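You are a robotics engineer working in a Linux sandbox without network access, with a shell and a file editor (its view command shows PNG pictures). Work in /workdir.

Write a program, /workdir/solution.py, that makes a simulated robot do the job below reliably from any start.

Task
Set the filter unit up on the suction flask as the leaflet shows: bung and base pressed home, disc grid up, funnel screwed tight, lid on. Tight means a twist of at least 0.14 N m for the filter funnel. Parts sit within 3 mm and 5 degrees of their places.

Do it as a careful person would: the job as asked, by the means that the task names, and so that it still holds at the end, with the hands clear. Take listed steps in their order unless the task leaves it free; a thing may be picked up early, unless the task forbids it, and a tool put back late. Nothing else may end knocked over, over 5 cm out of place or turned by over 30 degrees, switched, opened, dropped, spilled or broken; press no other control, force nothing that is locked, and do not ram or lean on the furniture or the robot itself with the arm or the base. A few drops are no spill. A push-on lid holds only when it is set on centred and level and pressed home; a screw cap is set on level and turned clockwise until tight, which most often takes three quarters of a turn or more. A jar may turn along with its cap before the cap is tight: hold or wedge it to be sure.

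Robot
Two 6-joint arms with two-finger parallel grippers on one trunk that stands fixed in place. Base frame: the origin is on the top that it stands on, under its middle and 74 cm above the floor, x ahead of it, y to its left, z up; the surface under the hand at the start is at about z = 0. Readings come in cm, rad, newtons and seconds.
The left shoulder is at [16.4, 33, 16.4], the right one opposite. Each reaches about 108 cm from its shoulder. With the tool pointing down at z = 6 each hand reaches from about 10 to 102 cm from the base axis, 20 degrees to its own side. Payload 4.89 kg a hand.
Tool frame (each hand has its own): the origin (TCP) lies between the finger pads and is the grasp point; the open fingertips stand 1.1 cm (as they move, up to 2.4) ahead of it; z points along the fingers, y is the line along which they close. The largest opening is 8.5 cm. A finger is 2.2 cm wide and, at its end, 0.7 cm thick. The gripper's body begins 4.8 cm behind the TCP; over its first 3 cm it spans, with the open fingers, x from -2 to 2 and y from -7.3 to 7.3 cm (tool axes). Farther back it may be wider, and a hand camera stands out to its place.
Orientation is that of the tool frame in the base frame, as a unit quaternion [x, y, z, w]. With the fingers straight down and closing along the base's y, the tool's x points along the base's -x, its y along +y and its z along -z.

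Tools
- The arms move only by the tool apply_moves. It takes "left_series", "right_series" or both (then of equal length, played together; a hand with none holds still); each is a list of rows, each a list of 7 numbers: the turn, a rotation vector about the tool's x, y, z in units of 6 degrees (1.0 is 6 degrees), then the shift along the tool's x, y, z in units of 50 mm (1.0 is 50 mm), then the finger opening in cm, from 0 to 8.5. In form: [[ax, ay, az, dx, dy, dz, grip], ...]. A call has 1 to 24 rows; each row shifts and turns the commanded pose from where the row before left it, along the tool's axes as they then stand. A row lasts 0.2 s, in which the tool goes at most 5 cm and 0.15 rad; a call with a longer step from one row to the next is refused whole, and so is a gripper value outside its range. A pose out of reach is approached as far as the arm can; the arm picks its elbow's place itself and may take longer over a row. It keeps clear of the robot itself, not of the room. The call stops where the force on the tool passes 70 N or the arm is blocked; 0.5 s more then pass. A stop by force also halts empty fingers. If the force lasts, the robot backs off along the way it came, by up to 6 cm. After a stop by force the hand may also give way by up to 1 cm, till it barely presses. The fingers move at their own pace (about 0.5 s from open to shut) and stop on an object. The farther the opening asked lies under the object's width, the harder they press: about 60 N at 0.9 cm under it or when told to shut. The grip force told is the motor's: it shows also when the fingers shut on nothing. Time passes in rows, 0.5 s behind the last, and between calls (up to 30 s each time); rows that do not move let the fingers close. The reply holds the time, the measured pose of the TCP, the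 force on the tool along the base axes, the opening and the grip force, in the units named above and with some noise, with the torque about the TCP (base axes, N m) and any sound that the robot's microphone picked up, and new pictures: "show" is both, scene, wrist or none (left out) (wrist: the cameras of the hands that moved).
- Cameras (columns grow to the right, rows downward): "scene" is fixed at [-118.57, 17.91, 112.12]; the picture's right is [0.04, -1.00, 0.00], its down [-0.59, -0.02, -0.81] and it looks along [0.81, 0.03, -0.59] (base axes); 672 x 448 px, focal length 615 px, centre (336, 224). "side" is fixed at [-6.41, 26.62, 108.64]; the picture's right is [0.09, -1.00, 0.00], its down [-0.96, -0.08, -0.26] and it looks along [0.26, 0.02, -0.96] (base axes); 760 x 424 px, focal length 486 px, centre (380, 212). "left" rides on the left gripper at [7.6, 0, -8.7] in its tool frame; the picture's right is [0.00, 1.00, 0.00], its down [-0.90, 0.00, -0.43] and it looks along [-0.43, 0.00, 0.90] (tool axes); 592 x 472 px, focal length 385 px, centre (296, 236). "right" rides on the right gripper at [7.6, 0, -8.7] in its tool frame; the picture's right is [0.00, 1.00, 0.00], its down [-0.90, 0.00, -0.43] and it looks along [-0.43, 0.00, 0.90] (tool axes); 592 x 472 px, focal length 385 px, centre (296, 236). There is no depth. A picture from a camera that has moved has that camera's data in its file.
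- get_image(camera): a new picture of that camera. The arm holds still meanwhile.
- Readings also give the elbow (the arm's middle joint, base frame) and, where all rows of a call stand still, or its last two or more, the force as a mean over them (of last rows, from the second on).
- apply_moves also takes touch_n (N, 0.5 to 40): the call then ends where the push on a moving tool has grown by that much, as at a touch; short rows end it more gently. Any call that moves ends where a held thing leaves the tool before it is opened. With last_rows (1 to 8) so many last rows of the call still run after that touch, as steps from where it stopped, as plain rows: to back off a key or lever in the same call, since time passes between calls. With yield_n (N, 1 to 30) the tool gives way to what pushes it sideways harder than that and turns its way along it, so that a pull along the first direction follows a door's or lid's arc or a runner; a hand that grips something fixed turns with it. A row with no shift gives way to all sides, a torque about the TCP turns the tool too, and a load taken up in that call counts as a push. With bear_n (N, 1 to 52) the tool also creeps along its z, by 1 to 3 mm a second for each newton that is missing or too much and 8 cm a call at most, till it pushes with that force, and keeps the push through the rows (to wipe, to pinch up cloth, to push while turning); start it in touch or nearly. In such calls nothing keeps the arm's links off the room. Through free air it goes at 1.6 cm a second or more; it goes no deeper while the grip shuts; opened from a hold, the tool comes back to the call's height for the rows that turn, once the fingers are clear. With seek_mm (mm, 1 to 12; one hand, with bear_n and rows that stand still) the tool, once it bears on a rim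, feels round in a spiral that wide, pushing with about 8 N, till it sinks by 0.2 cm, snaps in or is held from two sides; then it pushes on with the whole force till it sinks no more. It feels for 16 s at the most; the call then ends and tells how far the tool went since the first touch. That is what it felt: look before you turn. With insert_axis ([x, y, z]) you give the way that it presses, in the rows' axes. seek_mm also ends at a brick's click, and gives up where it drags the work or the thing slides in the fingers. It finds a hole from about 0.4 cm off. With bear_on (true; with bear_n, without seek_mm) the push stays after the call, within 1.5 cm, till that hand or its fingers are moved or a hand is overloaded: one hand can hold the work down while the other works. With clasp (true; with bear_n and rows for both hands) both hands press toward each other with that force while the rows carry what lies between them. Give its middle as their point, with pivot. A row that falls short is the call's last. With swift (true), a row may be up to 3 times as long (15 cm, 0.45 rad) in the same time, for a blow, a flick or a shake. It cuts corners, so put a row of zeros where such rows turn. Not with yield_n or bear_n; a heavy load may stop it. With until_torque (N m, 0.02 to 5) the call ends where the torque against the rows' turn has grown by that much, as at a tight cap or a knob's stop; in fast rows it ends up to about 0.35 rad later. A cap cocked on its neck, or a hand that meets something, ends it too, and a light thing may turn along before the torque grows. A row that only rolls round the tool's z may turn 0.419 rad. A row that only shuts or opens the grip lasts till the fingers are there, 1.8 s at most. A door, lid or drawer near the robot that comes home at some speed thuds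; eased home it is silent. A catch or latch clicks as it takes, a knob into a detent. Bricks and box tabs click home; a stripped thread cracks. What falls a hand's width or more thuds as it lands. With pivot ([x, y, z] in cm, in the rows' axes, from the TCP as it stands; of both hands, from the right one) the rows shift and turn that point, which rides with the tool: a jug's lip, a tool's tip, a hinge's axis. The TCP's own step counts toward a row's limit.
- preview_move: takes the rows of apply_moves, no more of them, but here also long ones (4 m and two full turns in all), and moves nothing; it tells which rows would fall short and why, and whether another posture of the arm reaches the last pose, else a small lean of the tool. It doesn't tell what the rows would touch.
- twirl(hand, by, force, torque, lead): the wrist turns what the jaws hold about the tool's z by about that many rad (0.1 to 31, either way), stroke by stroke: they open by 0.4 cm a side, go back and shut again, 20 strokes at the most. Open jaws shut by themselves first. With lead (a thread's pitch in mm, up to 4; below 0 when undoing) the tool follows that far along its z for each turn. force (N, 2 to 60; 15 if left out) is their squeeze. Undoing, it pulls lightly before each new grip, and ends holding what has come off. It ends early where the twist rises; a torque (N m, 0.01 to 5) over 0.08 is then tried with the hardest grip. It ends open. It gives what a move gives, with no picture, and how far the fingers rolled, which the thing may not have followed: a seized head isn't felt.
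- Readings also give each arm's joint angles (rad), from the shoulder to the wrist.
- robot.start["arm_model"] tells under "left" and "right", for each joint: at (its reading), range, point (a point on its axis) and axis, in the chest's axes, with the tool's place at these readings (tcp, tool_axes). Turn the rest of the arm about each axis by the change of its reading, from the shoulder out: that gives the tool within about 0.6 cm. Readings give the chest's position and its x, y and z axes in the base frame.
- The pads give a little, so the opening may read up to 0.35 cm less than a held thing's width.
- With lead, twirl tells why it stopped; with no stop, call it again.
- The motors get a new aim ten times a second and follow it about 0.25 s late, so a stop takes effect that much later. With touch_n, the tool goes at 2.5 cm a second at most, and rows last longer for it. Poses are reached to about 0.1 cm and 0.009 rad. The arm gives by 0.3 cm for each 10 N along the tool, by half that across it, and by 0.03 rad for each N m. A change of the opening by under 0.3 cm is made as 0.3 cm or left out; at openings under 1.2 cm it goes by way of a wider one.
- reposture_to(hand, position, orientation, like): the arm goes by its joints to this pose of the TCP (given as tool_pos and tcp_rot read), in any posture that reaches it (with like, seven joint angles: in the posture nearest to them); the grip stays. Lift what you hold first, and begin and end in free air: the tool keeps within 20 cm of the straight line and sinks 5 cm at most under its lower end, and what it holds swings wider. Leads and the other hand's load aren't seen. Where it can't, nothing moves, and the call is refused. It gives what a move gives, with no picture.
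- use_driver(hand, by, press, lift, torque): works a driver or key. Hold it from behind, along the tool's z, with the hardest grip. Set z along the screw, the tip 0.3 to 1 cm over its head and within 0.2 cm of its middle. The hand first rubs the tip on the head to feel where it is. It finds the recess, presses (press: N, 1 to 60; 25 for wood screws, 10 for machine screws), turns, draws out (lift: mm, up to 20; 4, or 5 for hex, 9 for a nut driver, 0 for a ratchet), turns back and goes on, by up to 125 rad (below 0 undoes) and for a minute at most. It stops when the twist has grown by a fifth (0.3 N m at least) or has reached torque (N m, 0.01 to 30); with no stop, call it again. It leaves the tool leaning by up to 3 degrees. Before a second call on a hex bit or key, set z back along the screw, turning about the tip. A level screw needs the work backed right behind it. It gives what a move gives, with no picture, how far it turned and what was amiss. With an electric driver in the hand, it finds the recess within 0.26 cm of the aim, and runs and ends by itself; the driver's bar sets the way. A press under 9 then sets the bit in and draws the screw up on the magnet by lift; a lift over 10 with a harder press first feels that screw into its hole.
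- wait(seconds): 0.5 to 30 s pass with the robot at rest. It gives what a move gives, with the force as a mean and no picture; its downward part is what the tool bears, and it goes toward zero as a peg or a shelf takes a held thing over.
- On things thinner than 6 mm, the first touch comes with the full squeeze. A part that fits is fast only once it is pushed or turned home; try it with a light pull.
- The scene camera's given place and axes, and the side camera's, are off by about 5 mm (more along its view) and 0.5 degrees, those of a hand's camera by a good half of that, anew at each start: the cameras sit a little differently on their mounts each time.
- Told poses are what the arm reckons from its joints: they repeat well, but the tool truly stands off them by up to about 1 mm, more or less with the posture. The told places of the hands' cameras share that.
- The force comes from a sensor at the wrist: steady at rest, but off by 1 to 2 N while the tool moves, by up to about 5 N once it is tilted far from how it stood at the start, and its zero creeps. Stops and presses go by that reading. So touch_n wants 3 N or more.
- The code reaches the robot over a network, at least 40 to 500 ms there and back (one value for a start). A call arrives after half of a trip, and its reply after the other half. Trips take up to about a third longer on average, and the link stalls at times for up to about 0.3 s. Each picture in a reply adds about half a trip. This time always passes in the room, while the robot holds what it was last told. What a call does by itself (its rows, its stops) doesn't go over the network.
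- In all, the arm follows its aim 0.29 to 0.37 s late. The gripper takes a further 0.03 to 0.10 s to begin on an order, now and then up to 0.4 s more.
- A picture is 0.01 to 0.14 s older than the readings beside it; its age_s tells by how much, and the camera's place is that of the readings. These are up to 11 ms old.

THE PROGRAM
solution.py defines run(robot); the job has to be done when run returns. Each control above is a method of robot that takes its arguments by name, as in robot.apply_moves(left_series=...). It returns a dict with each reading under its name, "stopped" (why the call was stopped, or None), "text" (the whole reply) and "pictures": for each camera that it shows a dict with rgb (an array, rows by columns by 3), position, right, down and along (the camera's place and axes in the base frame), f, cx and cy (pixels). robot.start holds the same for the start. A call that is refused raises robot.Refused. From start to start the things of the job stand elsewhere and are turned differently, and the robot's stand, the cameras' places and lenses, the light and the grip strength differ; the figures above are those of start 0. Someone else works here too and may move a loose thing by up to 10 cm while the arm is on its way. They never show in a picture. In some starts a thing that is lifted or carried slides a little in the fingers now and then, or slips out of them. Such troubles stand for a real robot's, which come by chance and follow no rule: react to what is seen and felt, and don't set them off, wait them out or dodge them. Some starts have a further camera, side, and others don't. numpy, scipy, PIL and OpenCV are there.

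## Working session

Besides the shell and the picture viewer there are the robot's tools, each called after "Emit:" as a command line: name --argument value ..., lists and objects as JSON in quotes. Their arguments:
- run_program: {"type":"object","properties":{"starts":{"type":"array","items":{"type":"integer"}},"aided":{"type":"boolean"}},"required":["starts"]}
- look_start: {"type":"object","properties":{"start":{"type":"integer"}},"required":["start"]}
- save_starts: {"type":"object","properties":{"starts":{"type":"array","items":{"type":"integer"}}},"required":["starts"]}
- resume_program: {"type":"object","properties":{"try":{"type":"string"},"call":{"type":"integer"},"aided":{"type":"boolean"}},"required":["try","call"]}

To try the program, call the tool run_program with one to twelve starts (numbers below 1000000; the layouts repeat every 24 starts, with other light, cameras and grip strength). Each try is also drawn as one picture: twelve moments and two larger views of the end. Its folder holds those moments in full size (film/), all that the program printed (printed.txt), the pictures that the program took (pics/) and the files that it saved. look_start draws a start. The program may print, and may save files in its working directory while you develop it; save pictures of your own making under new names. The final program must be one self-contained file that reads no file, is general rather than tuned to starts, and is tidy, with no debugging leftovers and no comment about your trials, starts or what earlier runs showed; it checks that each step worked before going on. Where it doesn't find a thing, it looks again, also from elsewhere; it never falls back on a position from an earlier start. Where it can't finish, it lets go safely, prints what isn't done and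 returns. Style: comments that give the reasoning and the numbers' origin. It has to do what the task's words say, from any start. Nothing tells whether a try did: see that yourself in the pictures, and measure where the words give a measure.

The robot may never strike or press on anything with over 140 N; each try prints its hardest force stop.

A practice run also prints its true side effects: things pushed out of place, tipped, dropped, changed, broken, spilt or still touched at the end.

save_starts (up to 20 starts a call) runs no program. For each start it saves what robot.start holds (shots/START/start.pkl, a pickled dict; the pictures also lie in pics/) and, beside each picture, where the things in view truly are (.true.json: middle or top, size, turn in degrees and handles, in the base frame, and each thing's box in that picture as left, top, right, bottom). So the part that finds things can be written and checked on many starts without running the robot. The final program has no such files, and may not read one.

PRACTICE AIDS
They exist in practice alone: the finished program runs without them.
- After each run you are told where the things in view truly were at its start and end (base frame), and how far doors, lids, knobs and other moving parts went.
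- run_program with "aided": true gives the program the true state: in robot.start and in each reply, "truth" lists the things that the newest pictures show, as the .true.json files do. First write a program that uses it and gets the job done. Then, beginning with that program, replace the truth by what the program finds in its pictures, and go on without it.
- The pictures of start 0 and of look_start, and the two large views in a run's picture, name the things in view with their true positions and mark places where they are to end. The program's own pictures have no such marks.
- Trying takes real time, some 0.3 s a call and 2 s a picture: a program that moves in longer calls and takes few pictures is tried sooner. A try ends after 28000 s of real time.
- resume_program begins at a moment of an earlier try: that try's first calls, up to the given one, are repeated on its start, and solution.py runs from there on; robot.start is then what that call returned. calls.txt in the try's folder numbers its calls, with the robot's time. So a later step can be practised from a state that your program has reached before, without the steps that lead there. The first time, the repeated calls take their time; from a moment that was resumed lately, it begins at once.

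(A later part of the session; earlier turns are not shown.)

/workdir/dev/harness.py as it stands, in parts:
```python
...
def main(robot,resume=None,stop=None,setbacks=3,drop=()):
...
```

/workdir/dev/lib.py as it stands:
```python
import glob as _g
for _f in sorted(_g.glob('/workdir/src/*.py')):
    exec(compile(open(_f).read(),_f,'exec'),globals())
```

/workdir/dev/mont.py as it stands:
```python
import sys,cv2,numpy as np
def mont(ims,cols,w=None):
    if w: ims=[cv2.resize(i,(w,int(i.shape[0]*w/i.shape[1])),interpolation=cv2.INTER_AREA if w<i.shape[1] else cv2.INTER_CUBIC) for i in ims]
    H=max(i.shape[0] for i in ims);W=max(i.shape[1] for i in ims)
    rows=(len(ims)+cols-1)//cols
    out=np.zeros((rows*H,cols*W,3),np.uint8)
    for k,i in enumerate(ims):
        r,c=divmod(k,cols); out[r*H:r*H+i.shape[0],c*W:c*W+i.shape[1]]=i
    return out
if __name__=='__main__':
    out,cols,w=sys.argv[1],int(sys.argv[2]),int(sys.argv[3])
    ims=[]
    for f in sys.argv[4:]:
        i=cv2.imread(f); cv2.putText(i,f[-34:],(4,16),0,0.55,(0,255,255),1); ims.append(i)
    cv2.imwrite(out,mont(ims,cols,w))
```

```bash
cd /workdir; cut -c1-200 runs/050_start37/log.txt | head -90
```

```text
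[210 1s] CHECKPOINT
[210 1s] locate disc
[215 8s] lose disc
[215 8s] inspect False disc 2 s0.65 n95 [ 37.1  -44.61  15.59] tilt 8.4 z 15.14 TRUE [5.5, -4.9, 2.1] y138.0 t90 z-0.6
[215 8s] search disc
[233 39s]   sightings [(0.4, 35, -26, 0), (0.38, 61, -34, 91), (0.28, 35, -43, 89)]
[237 50s]   sightings [(0.2, 34, -47, 91), (0.17, 36, -51, 90), (0.14, 34, -43, 90)]
[237 50s] spot disc False 0  TRUE [5.5, -4.9, 2.1] y138.0 t90 z-0.6
[285 130s]   sightings [(0.5, -11, -42, 0), (0.44, 35, -26, 0), (0.39, 56, -28, 180)]
[290 141s]   sightings [(0.33, 47, 0, 89), (0.3, 43, -3, 90), (0.28, 42, -6, 89)]
[290 141s] spot disc False 0  TRUE [5.5, -4.9, 2.1] y138.0 t90 z-0.6
[297 155s]   sightings [(0.29, -14, -43, 90), (0.2, -7, -51, 90), (0.15, -13, -48, 89)]
[297 155s] spot disc False 1  TRUE [5.5, -4.9, 2.1] y138.0 t90 z-0.6
[384 345s]   sightings [(0.48, -11, -42, 0), (0.42, -17, -36, 89), (0.39, 35, -26, 0)]
[391 361s]   sightings [(0.3, 0, -3, 180), (0.16, 6, -2, 180)]
[391 362s] spot disc False 0  TRUE [5.5, -4.9, 2.1] y138.0 t90 z-0.6
[391 362s] SETBACK Missing('the disc is nowhere to be seen')
[391 362s] CHECKPOINT
[391 362s] locate disc
[396 371s] lose disc
[396 371s] inspect False disc 2 s0.67 n116 [ 36.96 -44.16  15.72] tilt 6.9 z 15.27 TRUE [5.5, -4.9, 2.1] y138.0 t90 z-0.6
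[396 371s] search disc
[416 406s]   sightings [(0.42, 34, -26, 0), (0.33, 55, -27, 89), (0.27, 12, -41, 180)]
[464 494s]   sightings [(0.44, 61, -30, 91), (0.42, 35, -26, 0), (0.4, 56, -28, 180)]
[471 509s]   sightings [(0.26, 0, -88, 89), (0.21, -4, -79, 180), (0.17, 1, -75, 89)]
[471 510s] spot disc False 1  TRUE [5.5, -4.9, 2.1] y138.0 t90 z-0.6
[474 516s]   sightings [(0.65, 4, -5, 88), (0.39, 3, -1, 89)]
[474 517s] spot disc True 2 [ 4.97 -5.29  1.98] tilt 88.7 z 1.97 TRUE [5.5, -4.9, 2.1] y138.0 t90 z-0.6
[474 517s] make_room
[474 518s] pick_up disc
[480 546s] confirm disc True 1 m0.53 s0.53 n60 [ 5.45 -4.93  1.98] tilt 88.8 z 1.97 TRUE [5.5, -4.9, 2.1] y138.0 t90 z-0.6
[483 549s] confirm disc True 1 m0.58 s0.58 n80 [ 5.49 -4.98  1.97] tilt 89.1 z 1.96 TRUE [5.5, -4.9, 2.1] y138.0 t90 z-0.6
[483 549s] grip way(right -0 c2.8) disc
[485 552s]   r {'touch_n': 6.0} n18 g2.7 [6.92, -6.19, 5.25] F [1.4, 1.0, -0.3] M [-0.08, 0.16, 0.2] op 2.69 0.0 
[486 553s]   r {'touch_n': 6.0} n2 g2.7 [6.7, -6.01, 4.77] F [1.7, 0.7, -1.5] M [0.01, 0.26, 0.17] op 2.69 0.1 
[487 555s]   r {} n3 g0.2 [6.7, -6.01, 4.77] F [1.7, 1.6, -0.6] M [-0.14, 0.21, 0.2] op 0.88 41.0 
[488 557s] deliver right disc
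[489 558s] hold disc ['0.49', '0.56'] 61 [-0.09  0.   -0.06  0.07 -0.    0.01] [ 5.53 -5.03  5.03] tilt 89.1 z 5.02 TRUE [5.5, -5.0, 5.1] y137.0 t90 z2.3
[489 568s] lay_down right
[492 586s]   r {'touch_n': 4.0} n24 g0.2 [25.09, 7.94, 5.77] F [0.4, -0.1, -0.7] M [0.04, 0.04, 0.04] op 0.92 41.0 
[493 588s]   r {'touch_n': 4.0} n19 g0.2 [25.13, 7.99, 5.2] F [0.4, -0.5, -0.4] M [0.12, 0.05, 0.04] op 0.92 41.4 ['st 9: TOUCH']
[493 588s]     PUT disc [-12.18  53.08   2.06]
[493 588s] let_go right
[495 590s] make_room
[495 591s] pick_up disc
[498 611s] confirm disc False 1 m0.01 s0.01 n61 [24.62  7.59  2.04] tilt 90.0 z 2.04 TRUE [22.5, 8.0, 2.1] y-180.0 t90 z-0.4
[498 611s] lose disc
[498 612s]   sightings [(0.56, 22, 7, 91), (0.38, 22, 8, 180)]
[498 612s] spot disc True 2 [22.53  7.74  2.17] tilt 91.7 z 2.18 TRUE [22.5, 8.0, 2.1] y-180.0 t90 z-0.4
[501 631s] confirm disc True 1 m0.54 s0.57 n59 [22.49  7.75  2.16] tilt 91.7 z 2.18 TRUE [22.5, 8.0, 2.1] y-180.0 t90 z-0.4
[504 633s] confirm disc True 1 m0.70 s0.74 n78 [22.51  7.74  2.15] tilt 91.8 z 2.16 TRUE [22.5, 8.0, 2.1] y-180.0 t90 z-0.4
[504 633s] grip way(right -60 c11.5) disc
[506 636s]   r {'touch_n': 6.0} n18 g5.9 [22.49, 5.39, 4.05] F [0.6, 0.4, 0.0] M [-0.03, 0.07, 0.1] op 5.88 0.1 
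[507 637s]   r {'touch_n': 6.0} n3 g5.9 [22.47, 5.85, 3.44] F [0.7, 1.2, -0.1] M [-0.12, 0.11, 0.12] op 5.88 0.0 
[508 639s]   r {} n3 g3.4 [22.49, 5.86, 3.45] F [0.3, 1.1, 0.3] M [-0.13, 0.04, 0.09] op 4.03 39.4 
[509 640s] deliver right disc
[510 642s] hold disc ['0.56', '0.81', '0.80'] 86 [ 0.    0.01 -0.   -0.04  0.04 -0.05] [22.49  7.96  4.92] tilt 85.9 z 4.89 TRUE [22.5, 8.0, 4.9] y-179.0 t90 z2.4
[510 652s] lay_down right
[514 678s]   r {'touch_n': 4.0} n24 g3.4 [25.27, 6.88, 3.38] F [2.1, 2.2, 0.8] M [-0.24, 0.14, 0.37] op 4.03 40.4 
[515 680s]   r {'touch_n': 4.0} n19 g3.4 [25.27, 6.86, 2.83] F [1.1, 2.3, 0.5] M [-0.17, 0.08, 0.3] op 4.03 39.5 ['st 9: TOUCH']
[515 680s]     PUT disc [-12.24  52.7    0.07]
[515 680s] let_go right
[517 683s] make_room
[517 683s] pick_up disc
[519 687s] confirm disc False 1 m0.00 s0.84 n58 [24.93  8.1   0.45] tilt 0.0 z -0.00 TRUE [25.0, 8.1, 0.5] y90.0 t180 z0.0
[519 687s] lose disc
[519 689s]   sightings [(0.72, 25, 8, 180), (0.37, 37, 6, 91), (0.23, 24, -5, 90)]
[519 689s] spot disc True 2 [25.01  8.02  0.38] tilt 180.0 z 0.83 TRUE [25.0, 8.1, 0.5] y90.0 t180 z0.0
[522 710s] confirm disc True 1 m0.59 s0.59 n61 [24.97  8.07  0.38] tilt 180.0 z 0.83 TRUE [25.0, 8.1, 0.5] y90.0 t180 z0.0
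[525 713s] confirm disc True 1 m0.57 s0.57 n84 [24.97  8.05  0.39] tilt 180.0 z 0.84 TRUE [25.0, 8.1, 0.5] y90.0 t180 z0.0
[525 713s] grip way(right -135 c21.7) disc
[527 716s]   r {'touch_n': 6.0} n18 g5.9 [24.08, 8.99, 3.01] F [-3.1, -2.0, 1.3] M [0.33, -0.28, 0.39] op 5.92 0.1 
[528 717s]   r {'touch_n': 6.0} n3 g5.9 [24.29, 8.64, 2.48] F [-2.3, -1.9, 1.4] M [0.31, -0.17, 0.33] op 5.92 0.1 
[529 718s]   r {} n3 g3.4 [24.39, 8.7, 2.52] F [-2.8, -2.2, 2.3] M [0.41, -0.2, 0.37] op 4.07 39.5 
[530 720s] deliver right disc
[531 721s] hold disc ['0.67', '0.73'] 90 [-0.06  0.   -0.06  0.02  0.51 -0.02] [25.01  7.99  3.35] tilt 179.4 z 3.80 TRUE [25.0, 8.0, 3.4] y90.0 t180 z2.9
[531 731s] lay_down right
[535 752s]   r {'touch_n': 4.0} n24 g3.4 [25.09, 10.05, 3.63] F [-1.4, -1.6, -0.5] M [0.17, -0.22, 0.16] op 4.07 40.0 
[536 754s]   r {'touch_n': 4.0} n19 g3.4 [25.11, 10.07, 2.96] F [-1.5, -1.5, 0.7] M [0.16, -0.2, 0.16] op 4.07 39.3 ['st 10: TOUCH']
[536 754s]     PUT disc [-12.1   53.11   2.05]
[536 754s] let_go right
[538 757s] make_room
[538 758s] pick_up disc
[541 779s] confirm disc True 1 m0.76 s0.81 n58 [25.34  7.88  2.03] tilt 90.1 z 2.03 TRUE [25.3, 8.0, 2.1] y-180.0 t90 z-0.8
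[544 782s] confirm disc True 1 m0.65 s0.69 n79 [25.31  7.93  2.03] tilt 90.2 z 2.03 TRUE [25.3, 8.0, 2.1] y-180.0 t90 z-0.8
[544 782s] grip way(right -45 c12.5) disc
[546 786s]   r {'touch_n': 6.0} n19 g5.9 [25.32, 5.4, 3.3] F [0.8, 1.5, 1.1] M [-0.24, 0.07, 0.15] op 5.92 0.2 
[547 786s]   r {'touch_n': 6.0} n2 g5.9 [25.29, 5.76, 2.91] F [0.8, 0.8, 0.1] M [-0.06, 0.06, 0.16] op 5.92 0.0 
[548 788s]   r {} n3 g3.4 [25.29, 5.74, 2.93] F [0.8, 1.0, 0.5] M [-0.08, 0.05, 0.15] op 4.03 39.2 
[549 790s] deliver right disc
```

```bash
cd /workdir; cut -c1-170 runs/050_start37/log.txt | tail -n +91 | grep -v "touch_n\|{} n3\|make_room\|pick_up\|^ " | head -50; bash dev/sm.sh 050_start37
```

```text
[550 792s] hold disc ['0.84', '0.76'] 80 [ 0.02 -0.01 -0.04  0.01  0.11  0.01] [25.34  7.82  4.98] tilt 89.9 z 4.98 TRUE [25.3, 8.1, 5.0] y179.0 t89 z2.1
[550 802s] lay_down right
[551 822s]   r {} n24 g3.4 [25.37, 6.74, 7.82] F [1.0, 1.0, -0.2] M [-0.05, 0.07, 0.16] op 3.44 0.1 ['st 15: the held thing left the tool']
[551 822s] SETBACK Slipped('it slipped out of the fingers')
[552 823s]     PUT disc [-10.93  52.96   5.8 ]
[552 823s] let_go right
[554 826s] CHECKPOINT
[554 826s] locate disc
[554 826s] search disc
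[573 858s]   sightings [(0.55, 39, -7, 90), (0.37, 30, 15, 180), (0.34, 33, 11, 91)]
[577 867s]   sightings [(0.55, 30, 15, 180)]
[577 867s] spot disc True 1 [30.03 15.84  0.33] tilt 180.0 z 0.78 TRUE [29.9, 15.9, 0.5] y-31.0 t180 z0.0
[581 891s] confirm disc True 1 m0.57 s0.57 n61 [29.99 15.94  0.33] tilt 180.0 z 0.78 TRUE [29.9, 15.9, 0.5] y-31.0 t180 z0.0
[585 895s] confirm disc True 1 m0.59 s0.59 n86 [30.   15.86  0.34] tilt 180.0 z 0.79 TRUE [29.9, 15.9, 0.5] y-31.0 t180 z0.0
[585 895s] grip way(right -135 c21.9) disc
[590 902s] deliver right disc
[591 904s] hold disc ['0.64', '0.68'] 90 [-0.03  0.   -0.07  0.08  0.43 -0.08] [29.98 15.81  3.41] tilt 179.3 z 3.86 TRUE [29.9, 15.9, 3.5] y-32.0 t180 z3.0
[591 912s] lay_down right
[596 937s]     PUT disc [-6.87 60.98  2.02]
[596 937s] let_go right
[600 958s] confirm disc True 1 m0.46 s0.49 n59 [29.49 16.48  2.05] tilt 90.0 z 2.05 TRUE [29.5, 16.6, 2.1] y-45.0 t90 z-0.6
[603 961s] confirm disc True 1 m0.55 s0.59 n80 [29.49 16.48  2.04] tilt 90.1 z 2.04 TRUE [29.5, 16.6, 2.1] y-45.0 t90 z-0.6
[603 961s] grip way(right -60 c12.7) disc
[608 969s] deliver right disc
[609 971s] hold disc ['0.62', '0.71'] 87 [ 0.   -0.   -0.03 -0.    0.5  -0.01] [29.49 16.34  5.09] tilt 89.6 z 5.09 TRUE [29.6, 16.5, 5.0] y-45.0 t90 z2.3
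[609 979s] lay_down right
[614 1009s]     PUT disc [-22.29  59.74   0.24]
[614 1009s] let_go right
[620 1018s] confirm disc True 1 m0.93 s0.93 n59 [14.85 15.26  0.45] tilt 0.0 z 0.00 TRUE [14.9, 15.2, 0.5] y149.0 t0 z0.0
[623 1020s] confirm disc True 1 m0.95 s0.95 n80 [14.88 15.24  0.46] tilt 0.0 z 0.01 TRUE [14.9, 15.2, 0.5] y149.0 t0 z0.0
[623 1020s] grip way(right -0 c2.3) disc
[628 1028s] deliver right disc
[629 1029s] hold disc ['0.85', '0.86'] 88 [-0.05  0.    0.05 -0.02  0.36  0.  ] [14.92 15.15  3.37] tilt 0.1 z 2.92 TRUE [14.9, 15.2, 3.4] y149.0 t0 z2.9
[631 1035s]   r {} n22 g3.4 [40.29, -9.8, 29.23] F [-0.4, 0.7, -1.1] M [-0.03, -0.1, 0.01] op 3.4 0.1 ['heard: thud', 'st 10: the held thing left the tool']
[631 1035s] SETBACK Slipped('it slipped out of the fingers')
Traceback (most recent call last):
lib.Slipped: it slipped out of the fingers
== 050_start37
@210 lose:di S:di @391 MISSING('THE DISC IS NOWHERE TO BE SEEN') @391 lose:di S:di found474 t88/90 r-0 di@2.06 lose:di found498 t91/90 r-60 di@0.07 lose:di found519 t180/180 r-135 di@2.05 r-45 SLIP di@ @554 S:di found577 t180/180 r-135 di@2.02 r-60 di@0.24 r-0 SLIP
```

```bash
cd /workdir; cat > solution.py <<'E'
import sys; sys.path.insert(0,'/workdir/dev')
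import harness
def run(robot): harness.main(robot,setbacks=5,resume=('045_start58',106),stop='base')
E
rm -f runs/049_start37/*.pkl runs/04[0-3]*/*.pkl
```

```text
(no output)
```

Emit:
resume_program --try "045_start58" --call 106 --aided true

```text
start 58: the program ran to its end; ended at 526 s after 147 calls; force stops 0; side effects: none; picture: runs/051_start58/film.png
truly, at the start (base frame, cm): suction flask middle [33.8, -25.5, 5.5], turned 101.0 degrees; filter disc middle [18.9, -46.8, 0.5], turned -43.0 degrees; funnel lid middle [39.4, -56.1, 1.3], turned -169.0 degrees; silicone bung middle [12.3, -30.8, 1.4], turned -78.0 degrees; filter base middle [22.0, -13.0, 2.8], turned -52.0 degrees; filter funnel middle [25.7, -34.9, 2.8], turned 15.0 degrees; filter leaflet middle [46.7, -7.5, 13.3], turned -36.0 degrees
truly, at the end (base frame, cm): suction flask middle [33.8, -25.4, 5.5], turned 101.0 degrees; filter disc middle [18.0, -51.9, 0.5], turned -56.0 degrees; funnel lid middle [39.4, -56.1, 1.3], turned -169.0 degrees; silicone bung middle [33.8, -25.6, 11.1], turned -76.0 degrees; filter base middle [24.9, -6.8, 2.8], turned -175.0 degrees; filter funnel middle [33.0, -46.1, 2.9], turned 134.0 degrees; filter leaflet middle [46.7, -7.5, 13.3], turned -36.0 degrees; stem holder middle [13.0, -20.0, 1.8], turned -43.0 degrees
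Trouble with the bung: no hand can take it where it lies.
stack 2 calls 253 real 324 cpu 70
```

```bash
cd /workdir; bash dev/sm.sh 051_start58; tail -5 runs/051_start58/log.txt
```

```text
== 051_start58
@106 lose:bu S:bu found134 t180/180 lose:bu @134 SETBACK('NO HAND CAN TAKE IT WHERE IT LIES') @134 S:bu found166 t180/180 lose:fu found173 t91/91 lose:di found175 t0/0 r60 fu@2.87 r-150 bu@1.32 r45 bu@ snap @253
[249 315s]   r {'touch_n': 4.0} n23 g1.2 [33.85, -25.57, 14.94] F [0.4, 0.0, 1.4] M [0.02, 0.05, 0.01] op 1.2 0.1 ['st 14: TOUCH']
[250 318s]   r {'bear_n': 50.0, 'insert_axis': [-0.0007698806684963833, 0.0018457139143432774, 0.9999980003099523]} n10 g1.2 [33.89, -25.62, 14.83] F [-10.1, -5.4, 50.5] M [-0.04, 0.51, 0.02] op 1.27 2.6 ['heard: snap']
[251 321s]   r {'bear_n': 3.0, 'insert_axis': [-0.0007698806684963833, 0.0018457139143432774, 0.9999980003099523]} n6 g1.2 [33.88, -25.61, 14.84] F [0.5, 0.2, 1.2] M [-0.03, 0.07, 0.02] op 1.2 0.0 ['st 6: the held thing left the tool']
[251 321s] let_go right
[253 324s] CHECKPOINT
```

```bash
cd /workdir; cat > solution.py <<'E'
import sys; sys.path.insert(0,'/workdir/dev')
import harness
def run(robot): harness.main(robot,setbacks=12)
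E
df -h . | tail -1
```

```text
/dev/vda        252G   19G   63G  23% /
```

Emit:
run_program --starts '[102,103,104,105,106,107,108,109,110,111,112,113]' --aided true

```text
start 102: the program ran to its end; ended at 1179 s after 582 calls; force stops 0; side effects: wj funnel on the floor; picture: runs/052_start102/film.png
truly, at the start (base frame, cm): suction flask middle [50.8, -24.7, 5.5], turned -121.0 degrees; filter disc middle [58.3, -46.6, 0.5], turned 161.0 degrees; funnel lid middle [42.7, -37.9, 1.3], turned 84.0 degrees; silicone bung middle [38.6, -18.6, 1.4], turned 143.0 degrees; filter base middle [60.3, -33.1, 2.8], turned -140.0 degrees; filter funnel middle [47.0, -12.5, 2.8], turned -32.0 degrees; filter leaflet middle [38.3, -70.0, 13.3], turned 129.0 degrees; stem holder middle [68.2, -54.1, 1.8], turned 135.0 degrees; green oxygen sensor middle [23.6, -8.1, 4.3], turned 135.0 degrees; blue acidity sensor middle [21.1, -5.5, 4.3], turned 135.0 degrees
truly, at the end (base frame, cm): suction flask middle [50.9, -25.0, 5.5], turned -121.0 degrees; filter disc middle [51.0, -24.8, 15.9], turned 142.0 degrees; funnel lid middle [42.7, -37.9, 1.3], turned 84.0 degrees; silicone bung middle [51.0, -24.8, 11.1], turned 159.0 degrees; filter base middle [51.0, -24.8, 11.7], turned 45.0 degrees; filter funnel middle [72.0, 31.8, -71.1], turned -148.0 degrees
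Trouble with the funnel: it slipped out of the fingers.
Trouble with the funnel: it slipped out of the fingers.
Trouble with the funnel: the funnel is nowhere to be seen.
Trouble with the funnel: the funnel is nowhere to be seen.
Not done: funnel, lid
stack 4 calls 582 real 1615 cpu 314

start 103: the program ran to its end; ended at 722 s after 323 calls; force stops 0; side effects: none; picture: runs/052_start103/film.png
truly, at the start (base frame, cm): suction flask middle [37.5, -35.9, 5.5], turned 121.0 degrees; filter disc middle [71.3, -41.8, 0.5], turned 89.0 degrees; funnel lid middle [51.9, -15.2, 1.3], turned 151.0 degrees; silicone bung middle [57.7, -23.2, 1.4], turned -166.0 degrees; filter base middle [55.9, -52.0, 2.8], turned -108.0 degrees; filter funnel middle [41.8, -49.4, 2.8], turned 24.0 degrees; filter leaflet middle [30.6, -69.0, 13.3], turned 133.0 degrees; green oxygen sensor middle [23.6, -8.1, 4.3], turned 135.0 degrees; blue acidity sensor middle [21.1, -5.5, 4.3], turned 135.0 degrees; yellow turbidity sensor middle [18.5, -3.0, 4.3], turned 135.0 degrees; red conductivity sensor middle [16.0, -0.4, 4.3], turned 135.0 degrees; sensor holder middle [17.0, -1.4, 2.5], turned 135.0 degrees; wiper shaft middle [13.4, 2.1, 5.5], turned 135.0 degrees
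truly, at the end (base frame, cm): suction flask middle [37.2, -32.6, 5.5], turned 116.0 degrees; filter disc middle [37.3, -32.8, 15.9], turned -1.0 degrees; funnel lid middle [37.2, -32.8, 23.3], turned 15.0 degrees; silicone bung middle [37.3, -32.8, 11.1], turned 155.0 degrees; filter base middle [37.3, -32.8, 11.7], turned -90.0 degrees; filter funnel middle [37.3, -32.8, 18.7], turned 105.0 degrees
Trouble with the bung: the fingers did not get hold of it.
The filter unit is set up.
stack 6 calls 323 real 1209 cpu 160

start 104: the program crashed; ended at 78 s after 74 calls; force stops 0; side effects: none; picture: runs/052_start104/film.png
truly, at the start (base frame, cm): suction flask middle [20.6, -32.4, 5.5], turned -45.0 degrees; filter disc middle [-2.9, -23.8, 0.5], turned -111.0 degrees; funnel lid middle [44.2, -48.1, 1.3], turned -85.0 degrees; silicone bung middle [10.2, -26.3, 1.4], turned 23.0 degrees; filter base middle [17.4, -14.7, 2.8], turned -144.0 degrees; filter funnel middle [25.7, -50.7, 2.8], turned -175.0 degrees; filter leaflet middle [39.2, -6.4, 13.3], turned -55.0 degrees
truly, at the end (base frame, cm): suction flask middle [20.6, -32.4, 5.5], turned -45.0 degrees; filter disc middle [-2.9, -23.8, 0.5], turned -111.0 degrees; funnel lid middle [44.2, -48.1, 1.3], turned -85.0 degrees; silicone bung middle [10.2, -26.3, 1.4], turned 23.0 degrees; filter base middle [17.4, -14.7, 2.8], turned -144.0 degrees; filter funnel middle [25.7, -50.7, 2.8], turned -175.0 degrees; filter leaflet middle [39.2, -6.4, 13.3], turned -55.0 degrees
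 short of its aim.
Trouble with the bung: the arm fell short of its aim.
Trouble with the bung: the arm fell short of its aim.
Trouble with the bung: the arm fell short of its aim.
Trouble with the bung: the arm fell short of its aim.
Trouble with the bung: the arm fell short of its aim.
Trouble with the bung: the arm fell short of its aim.
Trouble with the bung: the arm fell short of its aim.
Traceback (most recent call last):
  File "solution.py", line 3, in run
    def run(robot): harness.main(robot,setbacks=12)
                    ~~~~~~~~~~~~^^^^^^^^^^^^^^^^^^^
  File "/workdir/dev/harness.py", line 127, in main
    job.run()
    ~~~~~~~^^
  File "/workdir/src/90_job.py", line 466, in run
    self.withdraw()
    ~~~~~~~~~~~~~^^
  File "/workdir/dev/harness.py", line 44, in g
    log(name,*[x for x in map(short,a) if x]); return f(self,*a,**k)
                                                      ~^^^^^^^^^^^^^
  File "/workdir/src/90_job.py", line 462, in withdraw
    place.park(hand, [place.last_seen.get(FLASK, np.zeros(3))])
    ~~~~~~~~~~^^^^^^^^^^^^^^^^^^^^^^^^^^^^^^^^^^^^^^^^^^^^^^^^^
  File "/workdir/src/80_place.py", line 98, in park
    if not self.retreat(hand, points) and self.retreat(OTHER[hand], [shoulder_of(hand)]):
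           ~~~~~~~~~~~~^^^^^^^^^^^^^^
  File "/workdir/src/80_place.py", line 102, in retreat
    goal = self.parking(hand, points)
  File "/workdir/src/80_place.py", line 94, in parking
    return max(leeway(space, now, 1.0), key=worth, default=now)
               ~~~~~~^^^^^^^^^^^^^^^^^
  File "/workdir/src/70_survey.py", line 33, in leeway
    free = space.no_tighter(postures, now, room)
  File "/workdir/src/30_plan.py", line 92, in no_tighter
    gaps = self.gaps(np.vstack([now, np.reshape(joints, (-1, 6))]))[1]
           ~~~~~~~~~^^^^^^^^^^^^^^^^^^^^^^^^^^^^^^^^^^^^^^^^^^^^^^^
  File "/workdir/src/30_plan.py", line 56, in gaps
    mapped = ndimage.map_coordinates(self.field, np.moveaxis(centres - GRID_LOW, -1, 0), order=1, mode="nearest")
RuntimeError: input and output rank must be > 0

start 105: the program ran to its end; ended at 762 s after 356 calls; force stops 0; side effects: none; picture: runs/052_start105/film.png
truly, at the start (base frame, cm): suction flask middle [38.8, -27.0, 5.5], turned -143.0 degrees; filter disc middle [24.4, -21.8, 0.5], turned 85.0 degrees; funnel lid middle [20.5, -38.6, 1.3], turned -18.0 degrees; silicone bung middle [39.4, -42.6, 1.4], turned 98.0 degrees; filter base middle [25.9, -4.8, 2.8], turned 110.0 degrees; filter funnel middle [29.6, -58.5, 2.8], turned -108.0 degrees; filter leaflet middle [51.2, -4.1, 13.3], turned -52.0 degrees
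truly, at the end (base frame, cm): suction flask middle [38.9, -26.9, 5.5], turned -173.0 degrees; filter disc middle [39.1, -26.9, 15.9], turned 147.0 degrees; funnel lid middle [39.0, -26.9, 23.3], turned 147.0 degrees; silicone bung middle [39.1, -26.9, 11.1], turned 94.0 degrees; filter base middle [39.1, -26.9, 11.7], turned 109.0 degrees; filter funnel middle [39.1, -26.9, 18.7], turned 49.0 degrees
Trouble with the disc: the fingers did not get hold of it.
The filter unit is set up.
stack 6 calls 356 real 1228 cpu 166

start 106: the program ran to its end; ended at 752 s after 366 calls; force stops 0; side effects: none; picture: runs/052_start106/film.png
truly, at the start (base frame, cm): suction flask middle [33.8, -25.5, 5.5], turned 101.0 degrees; filter disc middle [18.9, -46.8, 0.5], turned -43.0 degrees; funnel lid middle [39.4, -56.1, 1.3], turned -169.0 degrees; silicone bung middle [12.3, -30.8, 1.4], turned -78.0 degrees; filter base middle [22.0, -13.0, 2.8], turned -52.0 degrees; filter funnel middle [25.7, -34.9, 2.8], turned 15.0 degrees; filter leaflet middle [46.7, -7.5, 13.3], turned -36.0 degrees
truly, at the end (base frame, cm): suction flask middle [34.3, -25.2, 5.5], turned 90.0 degrees; filter disc middle [34.3, -25.3, 15.9], turned -152.0 degrees; funnel lid middle [34.4, -25.4, 23.3], turned -125.0 degrees; silicone bung middle [34.3, -25.4, 11.1], turned 92.0 degrees; filter base middle [34.3, -25.4, 11.7], turned 115.0 degrees; filter funnel middle [34.3, -25.4, 18.7], turned 108.0 degrees
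The filter unit is set up.
stack 6 calls 366 real 1280 cpu 193

start 107: the program ran to its end; ended at 568 s after 280 calls; force stops 0; side effects: none; picture: runs/052_start107/film.png
truly, at the start (base frame, cm): suction flask middle [49.8, -54.0, 5.5], turned -105.0 degrees; filter disc middle [41.3, -24.4, 0.5], turned -22.0 degrees; funnel lid middle [34.6, -32.5, 1.3], turned 74.0 degrees; silicone bung middle [28.6, -14.7, 1.4], turned 3.0 degrees; filter base middle [72.7, -42.7, 4.7], turned 169.0 degrees; filter funnel middle [50.3, -32.8, 2.8], turned 175.0 degrees; filter leaflet middle [30.6, -64.5, 13.3], turned 127.0 degrees; green oxygen sensor middle [23.6, -8.1, 4.3], turned 135.0 degrees; blue acidity sensor middle [21.1, -5.5, 4.3], turned 135.0 degrees; yellow turbidity sensor middle [18.5, -3.0, 4.3], turned 135.0 degrees; red conductivity sensor middle [16.0, -0.4, 4.3], turned 135.0 degrees; wiper shaft middle [13.4, 2.1, 5.5], turned 135.0 degrees; sensor holder middle [17.0, -1.4, 2.5], turned 135.0 degrees; wiper brush middle [10.1, 5.4, 4.0], turned 135.0 degrees
truly, at the end (base frame, cm): suction flask middle [49.9, -54.6, 5.5], turned -118.0 degrees; filter disc middle [50.0, -54.4, 15.9], turned -88.0 degrees; funnel lid middle [49.9, -54.5, 23.3], turned -76.0 degrees; silicone bung middle [50.0, -54.4, 11.1], turned 134.0 degrees; filter base middle [50.0, -54.4, 11.7], turned 176.0 degrees; filter funnel middle [50.0, -54.4, 18.7], turned -83.0 degrees
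The filter unit is set up.
stack 6 calls 280 real 1050 cpu 134

start 108: the program ran to its end; ended at 774 s after 346 calls; force stops 1, the hardest at 82 N; side effects: none; picture: runs/052_start108/film.png
truly, at the start (base frame, cm): suction flask middle [30.4, -20.1, 5.5], turned -45.0 degrees; filter disc middle [25.3, -12.5, 0.5], turned 162.0 degrees; funnel lid middle [28.6, -35.9, 1.3], turned -135.0 degrees; silicone bung middle [33.6, -57.5, 1.4], turned 0.0 degrees; filter base middle [14.7, -16.8, 2.8], turned 51.0 degrees; filter funnel middle [17.5, -28.7, 2.8], turned -24.0 degrees; filter leaflet middle [53.9, -12.6, 13.3], turned -28.0 degrees; stem holder middle [9.5, -9.5, 1.8], turned -45.0 degrees
truly, at the end (base frame, cm): suction flask middle [30.5, -20.0, 5.5], turned -70.0 degrees; filter disc middle [30.5, -19.7, 15.9], turned 79.0 degrees; funnel lid middle [30.4, -19.7, 23.3], turned 15.0 degrees; silicone bung middle [30.5, -19.7, 11.1], turned 13.0 degrees; filter base middle [30.5, -19.7, 11.7], turned 75.0 degrees; filter funnel middle [30.5, -19.7, 18.7], turned 64.0 degrees
The filter unit is set up.
stack 6 calls 346 real 1318 cpu 211

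start 109: the program ran to its end; ended at 759 s after 349 calls; force stops 0; side effects: none; picture: runs/052_start109/film.png
truly, at the start (base frame, cm): suction flask middle [37.0, -44.4, 5.5], turned 44.0 degrees; filter disc middle [23.5, -28.3, 0.5], turned 132.0 degrees; funnel lid middle [34.0, -26.7, 1.3], turned 43.0 degrees; silicone bung middle [52.8, -43.4, 1.4], turned 22.0 degrees; filter base middle [21.3, -40.1, 2.8], turned -20.0 degrees; filter funnel middle [14.7, -52.8, 2.8], turned -138.0 degrees; filter leaflet middle [57.9, -19.3, 13.3], turned -42.0 degrees
truly, at the end (base frame, cm): suction flask middle [37.1, -44.4, 5.5], turned 44.0 degrees; filter disc middle [23.5, -28.3, 0.5], turned 132.0 degrees; funnel lid middle [34.0, -26.7, 1.3], turned 43.0 degrees; silicone bung middle [36.9, -44.5, 11.1], turned 8.0 degrees; filter base middle [41.7, -47.0, 1.9], turned 122.0 degrees; filter funnel middle [14.7, -52.8, 2.8], turned -138.0 degrees
Trouble with the base: it slipped out of the fingers.
Trouble with the base: no hand can take it where it lies.
Trouble with the base: no hand can take it where it lies.
Trouble with the base: no hand can take it where it lies.
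Trouble with the base: no hand can take it where it lies.
Trouble with the base: no hand can take it where it lies.
Trouble with the base: no hand can take it where it lies.
Trouble with the base: no hand can take it where it lies.
Trouble with the base: no hand can take it where it lies.
Trouble with the base: no hand can take it where it lies.
Trouble with the base: no hand can take it where it lies.
Trouble with the base: no hand can take it where it lies.
Not done: base, disc, funnel, lid
stack 2 calls 349 real 1383 cpu 350

start 110: the program ran to its end; ended at 644 s after 356 calls; force stops 1, the hardest at 77 N; side effects: none; picture: runs/052_start110/film.png
truly, at the start (base frame, cm): suction flask middle [20.1, 14.7, 5.5], turned -98.0 degrees; filter disc middle [19.5, 4.8, 0.5], turned 83.0 degrees; funnel lid middle [39.5, 10.2, 1.3], turned 24.0 degrees; silicone bung middle [9.9, 16.9, 1.4], turned -62.0 degrees; filter base middle [39.0, 26.5, 2.8], turned 93.0 degrees; filter funnel middle [13.7, 27.2, 2.8], turned -148.0 degrees; filter leaflet middle [58.0, 23.0, 13.3], turned -81.0 degrees; stem holder middle [25.0, 41.5, 1.8], turned -90.0 degrees
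truly, at the end (base frame, cm): suction flask middle [20.5, 15.1, 5.5], turned -134.0 degrees; filter disc middle [20.6, 15.3, 15.9], turned 38.0 degrees; funnel lid middle [20.7, 15.3, 23.3], turned 39.0 degrees; silicone bung middle [20.6, 15.3, 11.1], turned -119.0 degrees; filter base middle [20.6, 15.3, 11.7], turned -152.0 degrees; filter funnel middle [20.6, 15.3, 18.7], turned 106.0 degrees
The filter unit is set up.
stack 6 calls 356 real 1159 cpu 146

start 111: the program ran to its end; ended at 672 s after 311 calls; force stops 0; side effects: none; picture: runs/052_start111/film.png
truly, at the start (base frame, cm): suction flask middle [25.6, 22.4, 5.5], turned -163.0 degrees; filter disc middle [27.3, 42.9, 0.5], turned -61.0 degrees; funnel lid middle [26.9, -2.9, 1.3], turned -87.0 degrees; silicone bung middle [26.7, 31.7, 1.4], turned 3.0 degrees; filter base middle [13.9, 18.8, 2.8], turned 60.0 degrees; filter funnel middle [37.8, 35.6, 2.8], turned -57.0 degrees; filter leaflet middle [58.8, 28.2, 13.3], turned -87.0 degrees; green oxygen sensor middle [24.0, -12.6, 4.3], turned -90.0 degrees; scrap tray middle [21.0, 98.0, 1.4], turned -90.0 degrees; blue acidity sensor middle [24.0, -16.2, 4.3], turned -90.0 degrees; yellow turbidity sensor middle [24.0, -19.8, 4.3], turned -90.0 degrees; stem holder middle [25.0, 51.5, 1.8], turned -90.0 degrees; red conductivity sensor middle [24.0, -23.4, 4.3], turned -90.0 degrees; sensor holder middle [24.0, -22.0, 2.5], turned -90.0 degrees; wiper shaft middle [24.0, -27.0, 5.5], turned -90.0 degrees
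truly, at the end (base frame, cm): suction flask middle [25.9, 22.2, 5.5], turned 180.0 degrees; filter disc middle [26.2, 22.2, 15.9], turned -141.0 degrees; funnel lid middle [26.2, 22.1, 23.3], turned -57.0 degrees; silicone bung middle [26.2, 22.2, 11.1], turned -18.0 degrees; filter base middle [26.2, 22.2, 11.7], turned -132.0 degrees; filter funnel middle [26.2, 22.2, 18.7], turned 47.0 degrees
The filter unit is set up.
stack 6 calls 311 real 1176 cpu 154

start 112: the program ran to its end; ended at 658 s after 306 calls; force stops 0; side effects: none; picture: runs/052_start112/film.png
truly, at the start (base frame, cm): suction flask middle [54.8, 21.4, 5.5], turned -94.0 degrees; filter disc middle [38.4, 36.9, 0.5], turned 116.0 degrees; funnel lid middle [72.1, 25.6, 1.3], turned 118.0 degrees; silicone bung middle [47.1, 40.0, 1.4], turned 21.0 degrees; filter base middle [40.3, 46.4, 2.8], turned -74.0 degrees; filter funnel middle [63.9, 35.9, 2.8], turned -41.0 degrees; filter leaflet middle [37.5, 71.9, 13.3], turned 54.0 degrees; green oxygen sensor middle [83.9, 68.3, 4.3], turned 45.0 degrees
truly, at the end (base frame, cm): suction flask middle [55.5, 21.1, 5.5], turned -107.0 degrees; filter disc middle [55.6, 21.3, 15.9], turned 63.0 degrees; funnel lid middle [55.6, 21.2, 23.3], turned 103.0 degrees; silicone bung middle [55.6, 21.3, 11.1], turned -11.0 degrees; filter base middle [55.6, 21.3, 11.7], turned 178.0 degrees; filter funnel middle [55.6, 21.3, 18.7], turned 98.0 degrees
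The filter unit is set up.
stack 6 calls 306 real 1076 cpu 138

start 113: the program ran to its end; ended at 691 s after 334 calls; force stops 0; side effects: none; picture: runs/052_start113/film.png
truly, at the start (base frame, cm): suction flask middle [19.5, -26.9, 5.5], turned 23.0 degrees; filter disc middle [35.4, -41.2, 0.5], turned 131.0 degrees; funnel lid middle [41.3, -18.6, 1.3], turned -93.0 degrees; silicone bung middle [27.3, -50.0, 1.4], turned 68.0 degrees; filter base middle [28.7, -13.9, 2.8], turned 5.0 degrees; filter funnel middle [50.0, -40.2, 2.8], turned -124.0 degrees; filter leaflet middle [47.0, 1.6, 13.3], turned -40.0 degrees; stem holder middle [13.1, -13.1, 1.8], turned -45.0 degrees
truly, at the end (base frame, cm): suction flask middle [19.7, -26.9, 5.5], turned 1.0 degrees; filter disc middle [19.5, -26.8, 15.9], turned 61.0 degrees; funnel lid middle [19.4, -26.9, 23.3], turned -92.0 degrees; silicone bung middle [19.5, -26.9, 11.1], turned 68.0 degrees; filter base middle [19.5, -26.9, 11.7], turned 65.0 degrees; filter funnel middle [19.5, -26.9, 18.7], turned -137.0 degrees
The filter unit is set up.
stack 6 calls 334 real 1204 cpu 172
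```

```bash
cd /workdir; bash dev/sm.sh $(cd runs; ls -d 052_*)
```

```text
== 052_start102
@0 l-0 bu@9.77 snap @115 l45 snap ba@7.66 @155 r-0 di@1.34 l-0 di@m2 @216 l90 SLIP @230 S:fu found253 t91/91 l90 SLIP @273 S:fu @428 MISSING('THE FUNNEL IS NOWHERE TO BE SEEN') @428 S:fu @580 MISSING('THE FUNNEL IS NOWHERE TO BE SEEN')
== 052_start103
@0 l15 l-0 @102 SETBACK('THE FINGERS DID NOT GET HOLD OF IT') @105 lose:bu l-0 bu@9.79 snap @142 r60 snap ba@7.72 @186 l45 di@0.07 l-0 di@15.34 @238 r30 fu@15.27 l-0 t T T @289 l-0 li@
== 052_start104
@0 @8 BLOCKED('THE ARM FELL SHORT OF ITS AIM') @8 @14 BLOCKED('THE ARM FELL SHORT OF ITS AIM') @14 @20 BLOCKED('THE ARM FELL SHORT OF ITS AIM') @20 @26 BLOCKED('THE ARM FELL SHORT OF ITS AIM') @26 @32 BLOCKED('THE ARM FELL SHORT OF ITS AIM') @32 @38 BLOCKED('THE ARM FELL SHORT OF ITS AIM') @38 @44 BLOCKED('THE ARM FELL SHORT OF ITS AIM') @44 @50 BLOCKED('THE ARM FELL SHORT OF ITS AIM') @50 @56 BLOCKED('THE ARM FELL SHORT OF ITS AIM') @56 @62 BLOCKED('THE ARM FELL SHORT OF ITS AIM') @62 @68 BLOCKED('THE ARM FELL SHORT OF ITS AIM') @68 @74 BLOCKED('THE ARM FELL SHORT OF ITS AIM')
== 052_start105
@0 r-0 bu@9.86 snap @136 r45 snap ba@7.68 @176 r-15 di@0.05 r-0 @204 SETBACK('THE FINGERS DID NOT GET HOLD OF IT') @207 lose:di found209 t0/0 r-0 di@15.42m5 @266 r30 fu@15.28 r-0 t T T @319 r30 li@21.99
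== 052_start106
@0 r-35 bu@-0.29 r-0 bu@9.73 snap @148 r60 snap ba@7.62 @188 r30 di@0.13 r-0 di@m6 @268 r-75 fu@2.92 r30 fu@15.23 r-0 t T T @333 r-0 li@21.97
== 052_start107
@0 r45 bu@10.23 snap @127 r45 ba@7.76 snap @166 r-0 di@15.41 @197 l75 fu@15.24 r-0 t T T @248 r15 li@21.96
== 052_start108
@0 r-0 bu@ snap @123 r-95 ba@ r60 ba@7.79 snap @178 !!, 'st 10: the force on the tool passed its limit at 82 N (the readings @181 r30 di@0.07 r-0 di@15.54 @232 r-0 fu@2.93 lose:fu found253 t92/91 r45 fu@15.22m1 r-0 t T T @308 r15 li@
== 052_start109
@0 r-0 bu@9.77 snap @133 r-105 SLIP @146 S:ba found170 t68/68 lose:ba @170 SETBACK('NO HAND CAN TAKE IT WHERE IT LIES') @170 S:ba found194 t66/68 lose:ba @194 SETBACK('NO HAND CAN TAKE IT WHERE IT LIES') @194 S:ba found212 t66/68 lose:ba @212 SETBACK('NO HAND CAN TAKE IT WHERE IT LIES') @212 S:ba found229 t66/68 lose:ba @229 SETBACK('NO HAND CAN TAKE IT WHERE IT LIES') @229 S:ba found246 t66/68 lose:ba @246 SETBACK('NO HAND CAN TAKE IT WHERE IT LIES') @246 S:ba found263 t66/68 lose:ba @263 SETBACK('NO HAND CAN TAKE IT WHERE IT LIES') @263 S:ba found280 t66/68 lose:ba @280 SETBACK('NO HAND CAN TAKE IT WHERE IT LIES') @280 S:ba found297 t66/68 lose:ba @297 SETBACK('NO HAND CAN TAKE IT WHERE IT LIES') @297 S:ba found314 t66/68 lose:ba @314 SETBACK('NO HAND CAN TAKE IT WHERE IT LIES') @314 S:ba found331 t66/68 lose:ba @331 SETBACK('NO HAND CAN TAKE IT WHERE IT LIES') @331 S:ba found348 t66/68 lose:ba @348 SETBACK('NO HAND CAN TAKE IT WHERE IT LIES')
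== 052_start110
@0 r-0 bu@9.76 snap @116 !!, 'st 8: the force on the tool passed its limit at 77 N (the readings  @119 r45 snap ba@ @162 r-0 di@15.58m1 @201 r75 fu@15.18m12 r-0 t T T @318 r-0 li@21.93
== 052_start111
@0 l30 bu@9.96 snap @118 l60 ba@7.77 snap @160 l30 di@0.05 l-0 di@15.38m3 @224 l60 fu@15.24 l-0 t T T @278 l-0 li@21.98
== 052_start112
@0 l-0 bu@ snap @117 l-120 ba@2.76 l45 ba@7.79 snap @177 l-0 di@15.53m1 @212 l45 fu@15.28m1 l-0 t T T @268 l-0 li@21.99m1
== 052_start113
@0 r45 bu@10.05 snap @139 r75 snap ba@7.71 @182 r30 di@0.09 r-0 di@15.43 @229 r120 fu@2.98 r45 fu@15.25 r-0 t T T @300 r-0 li@21.99
```

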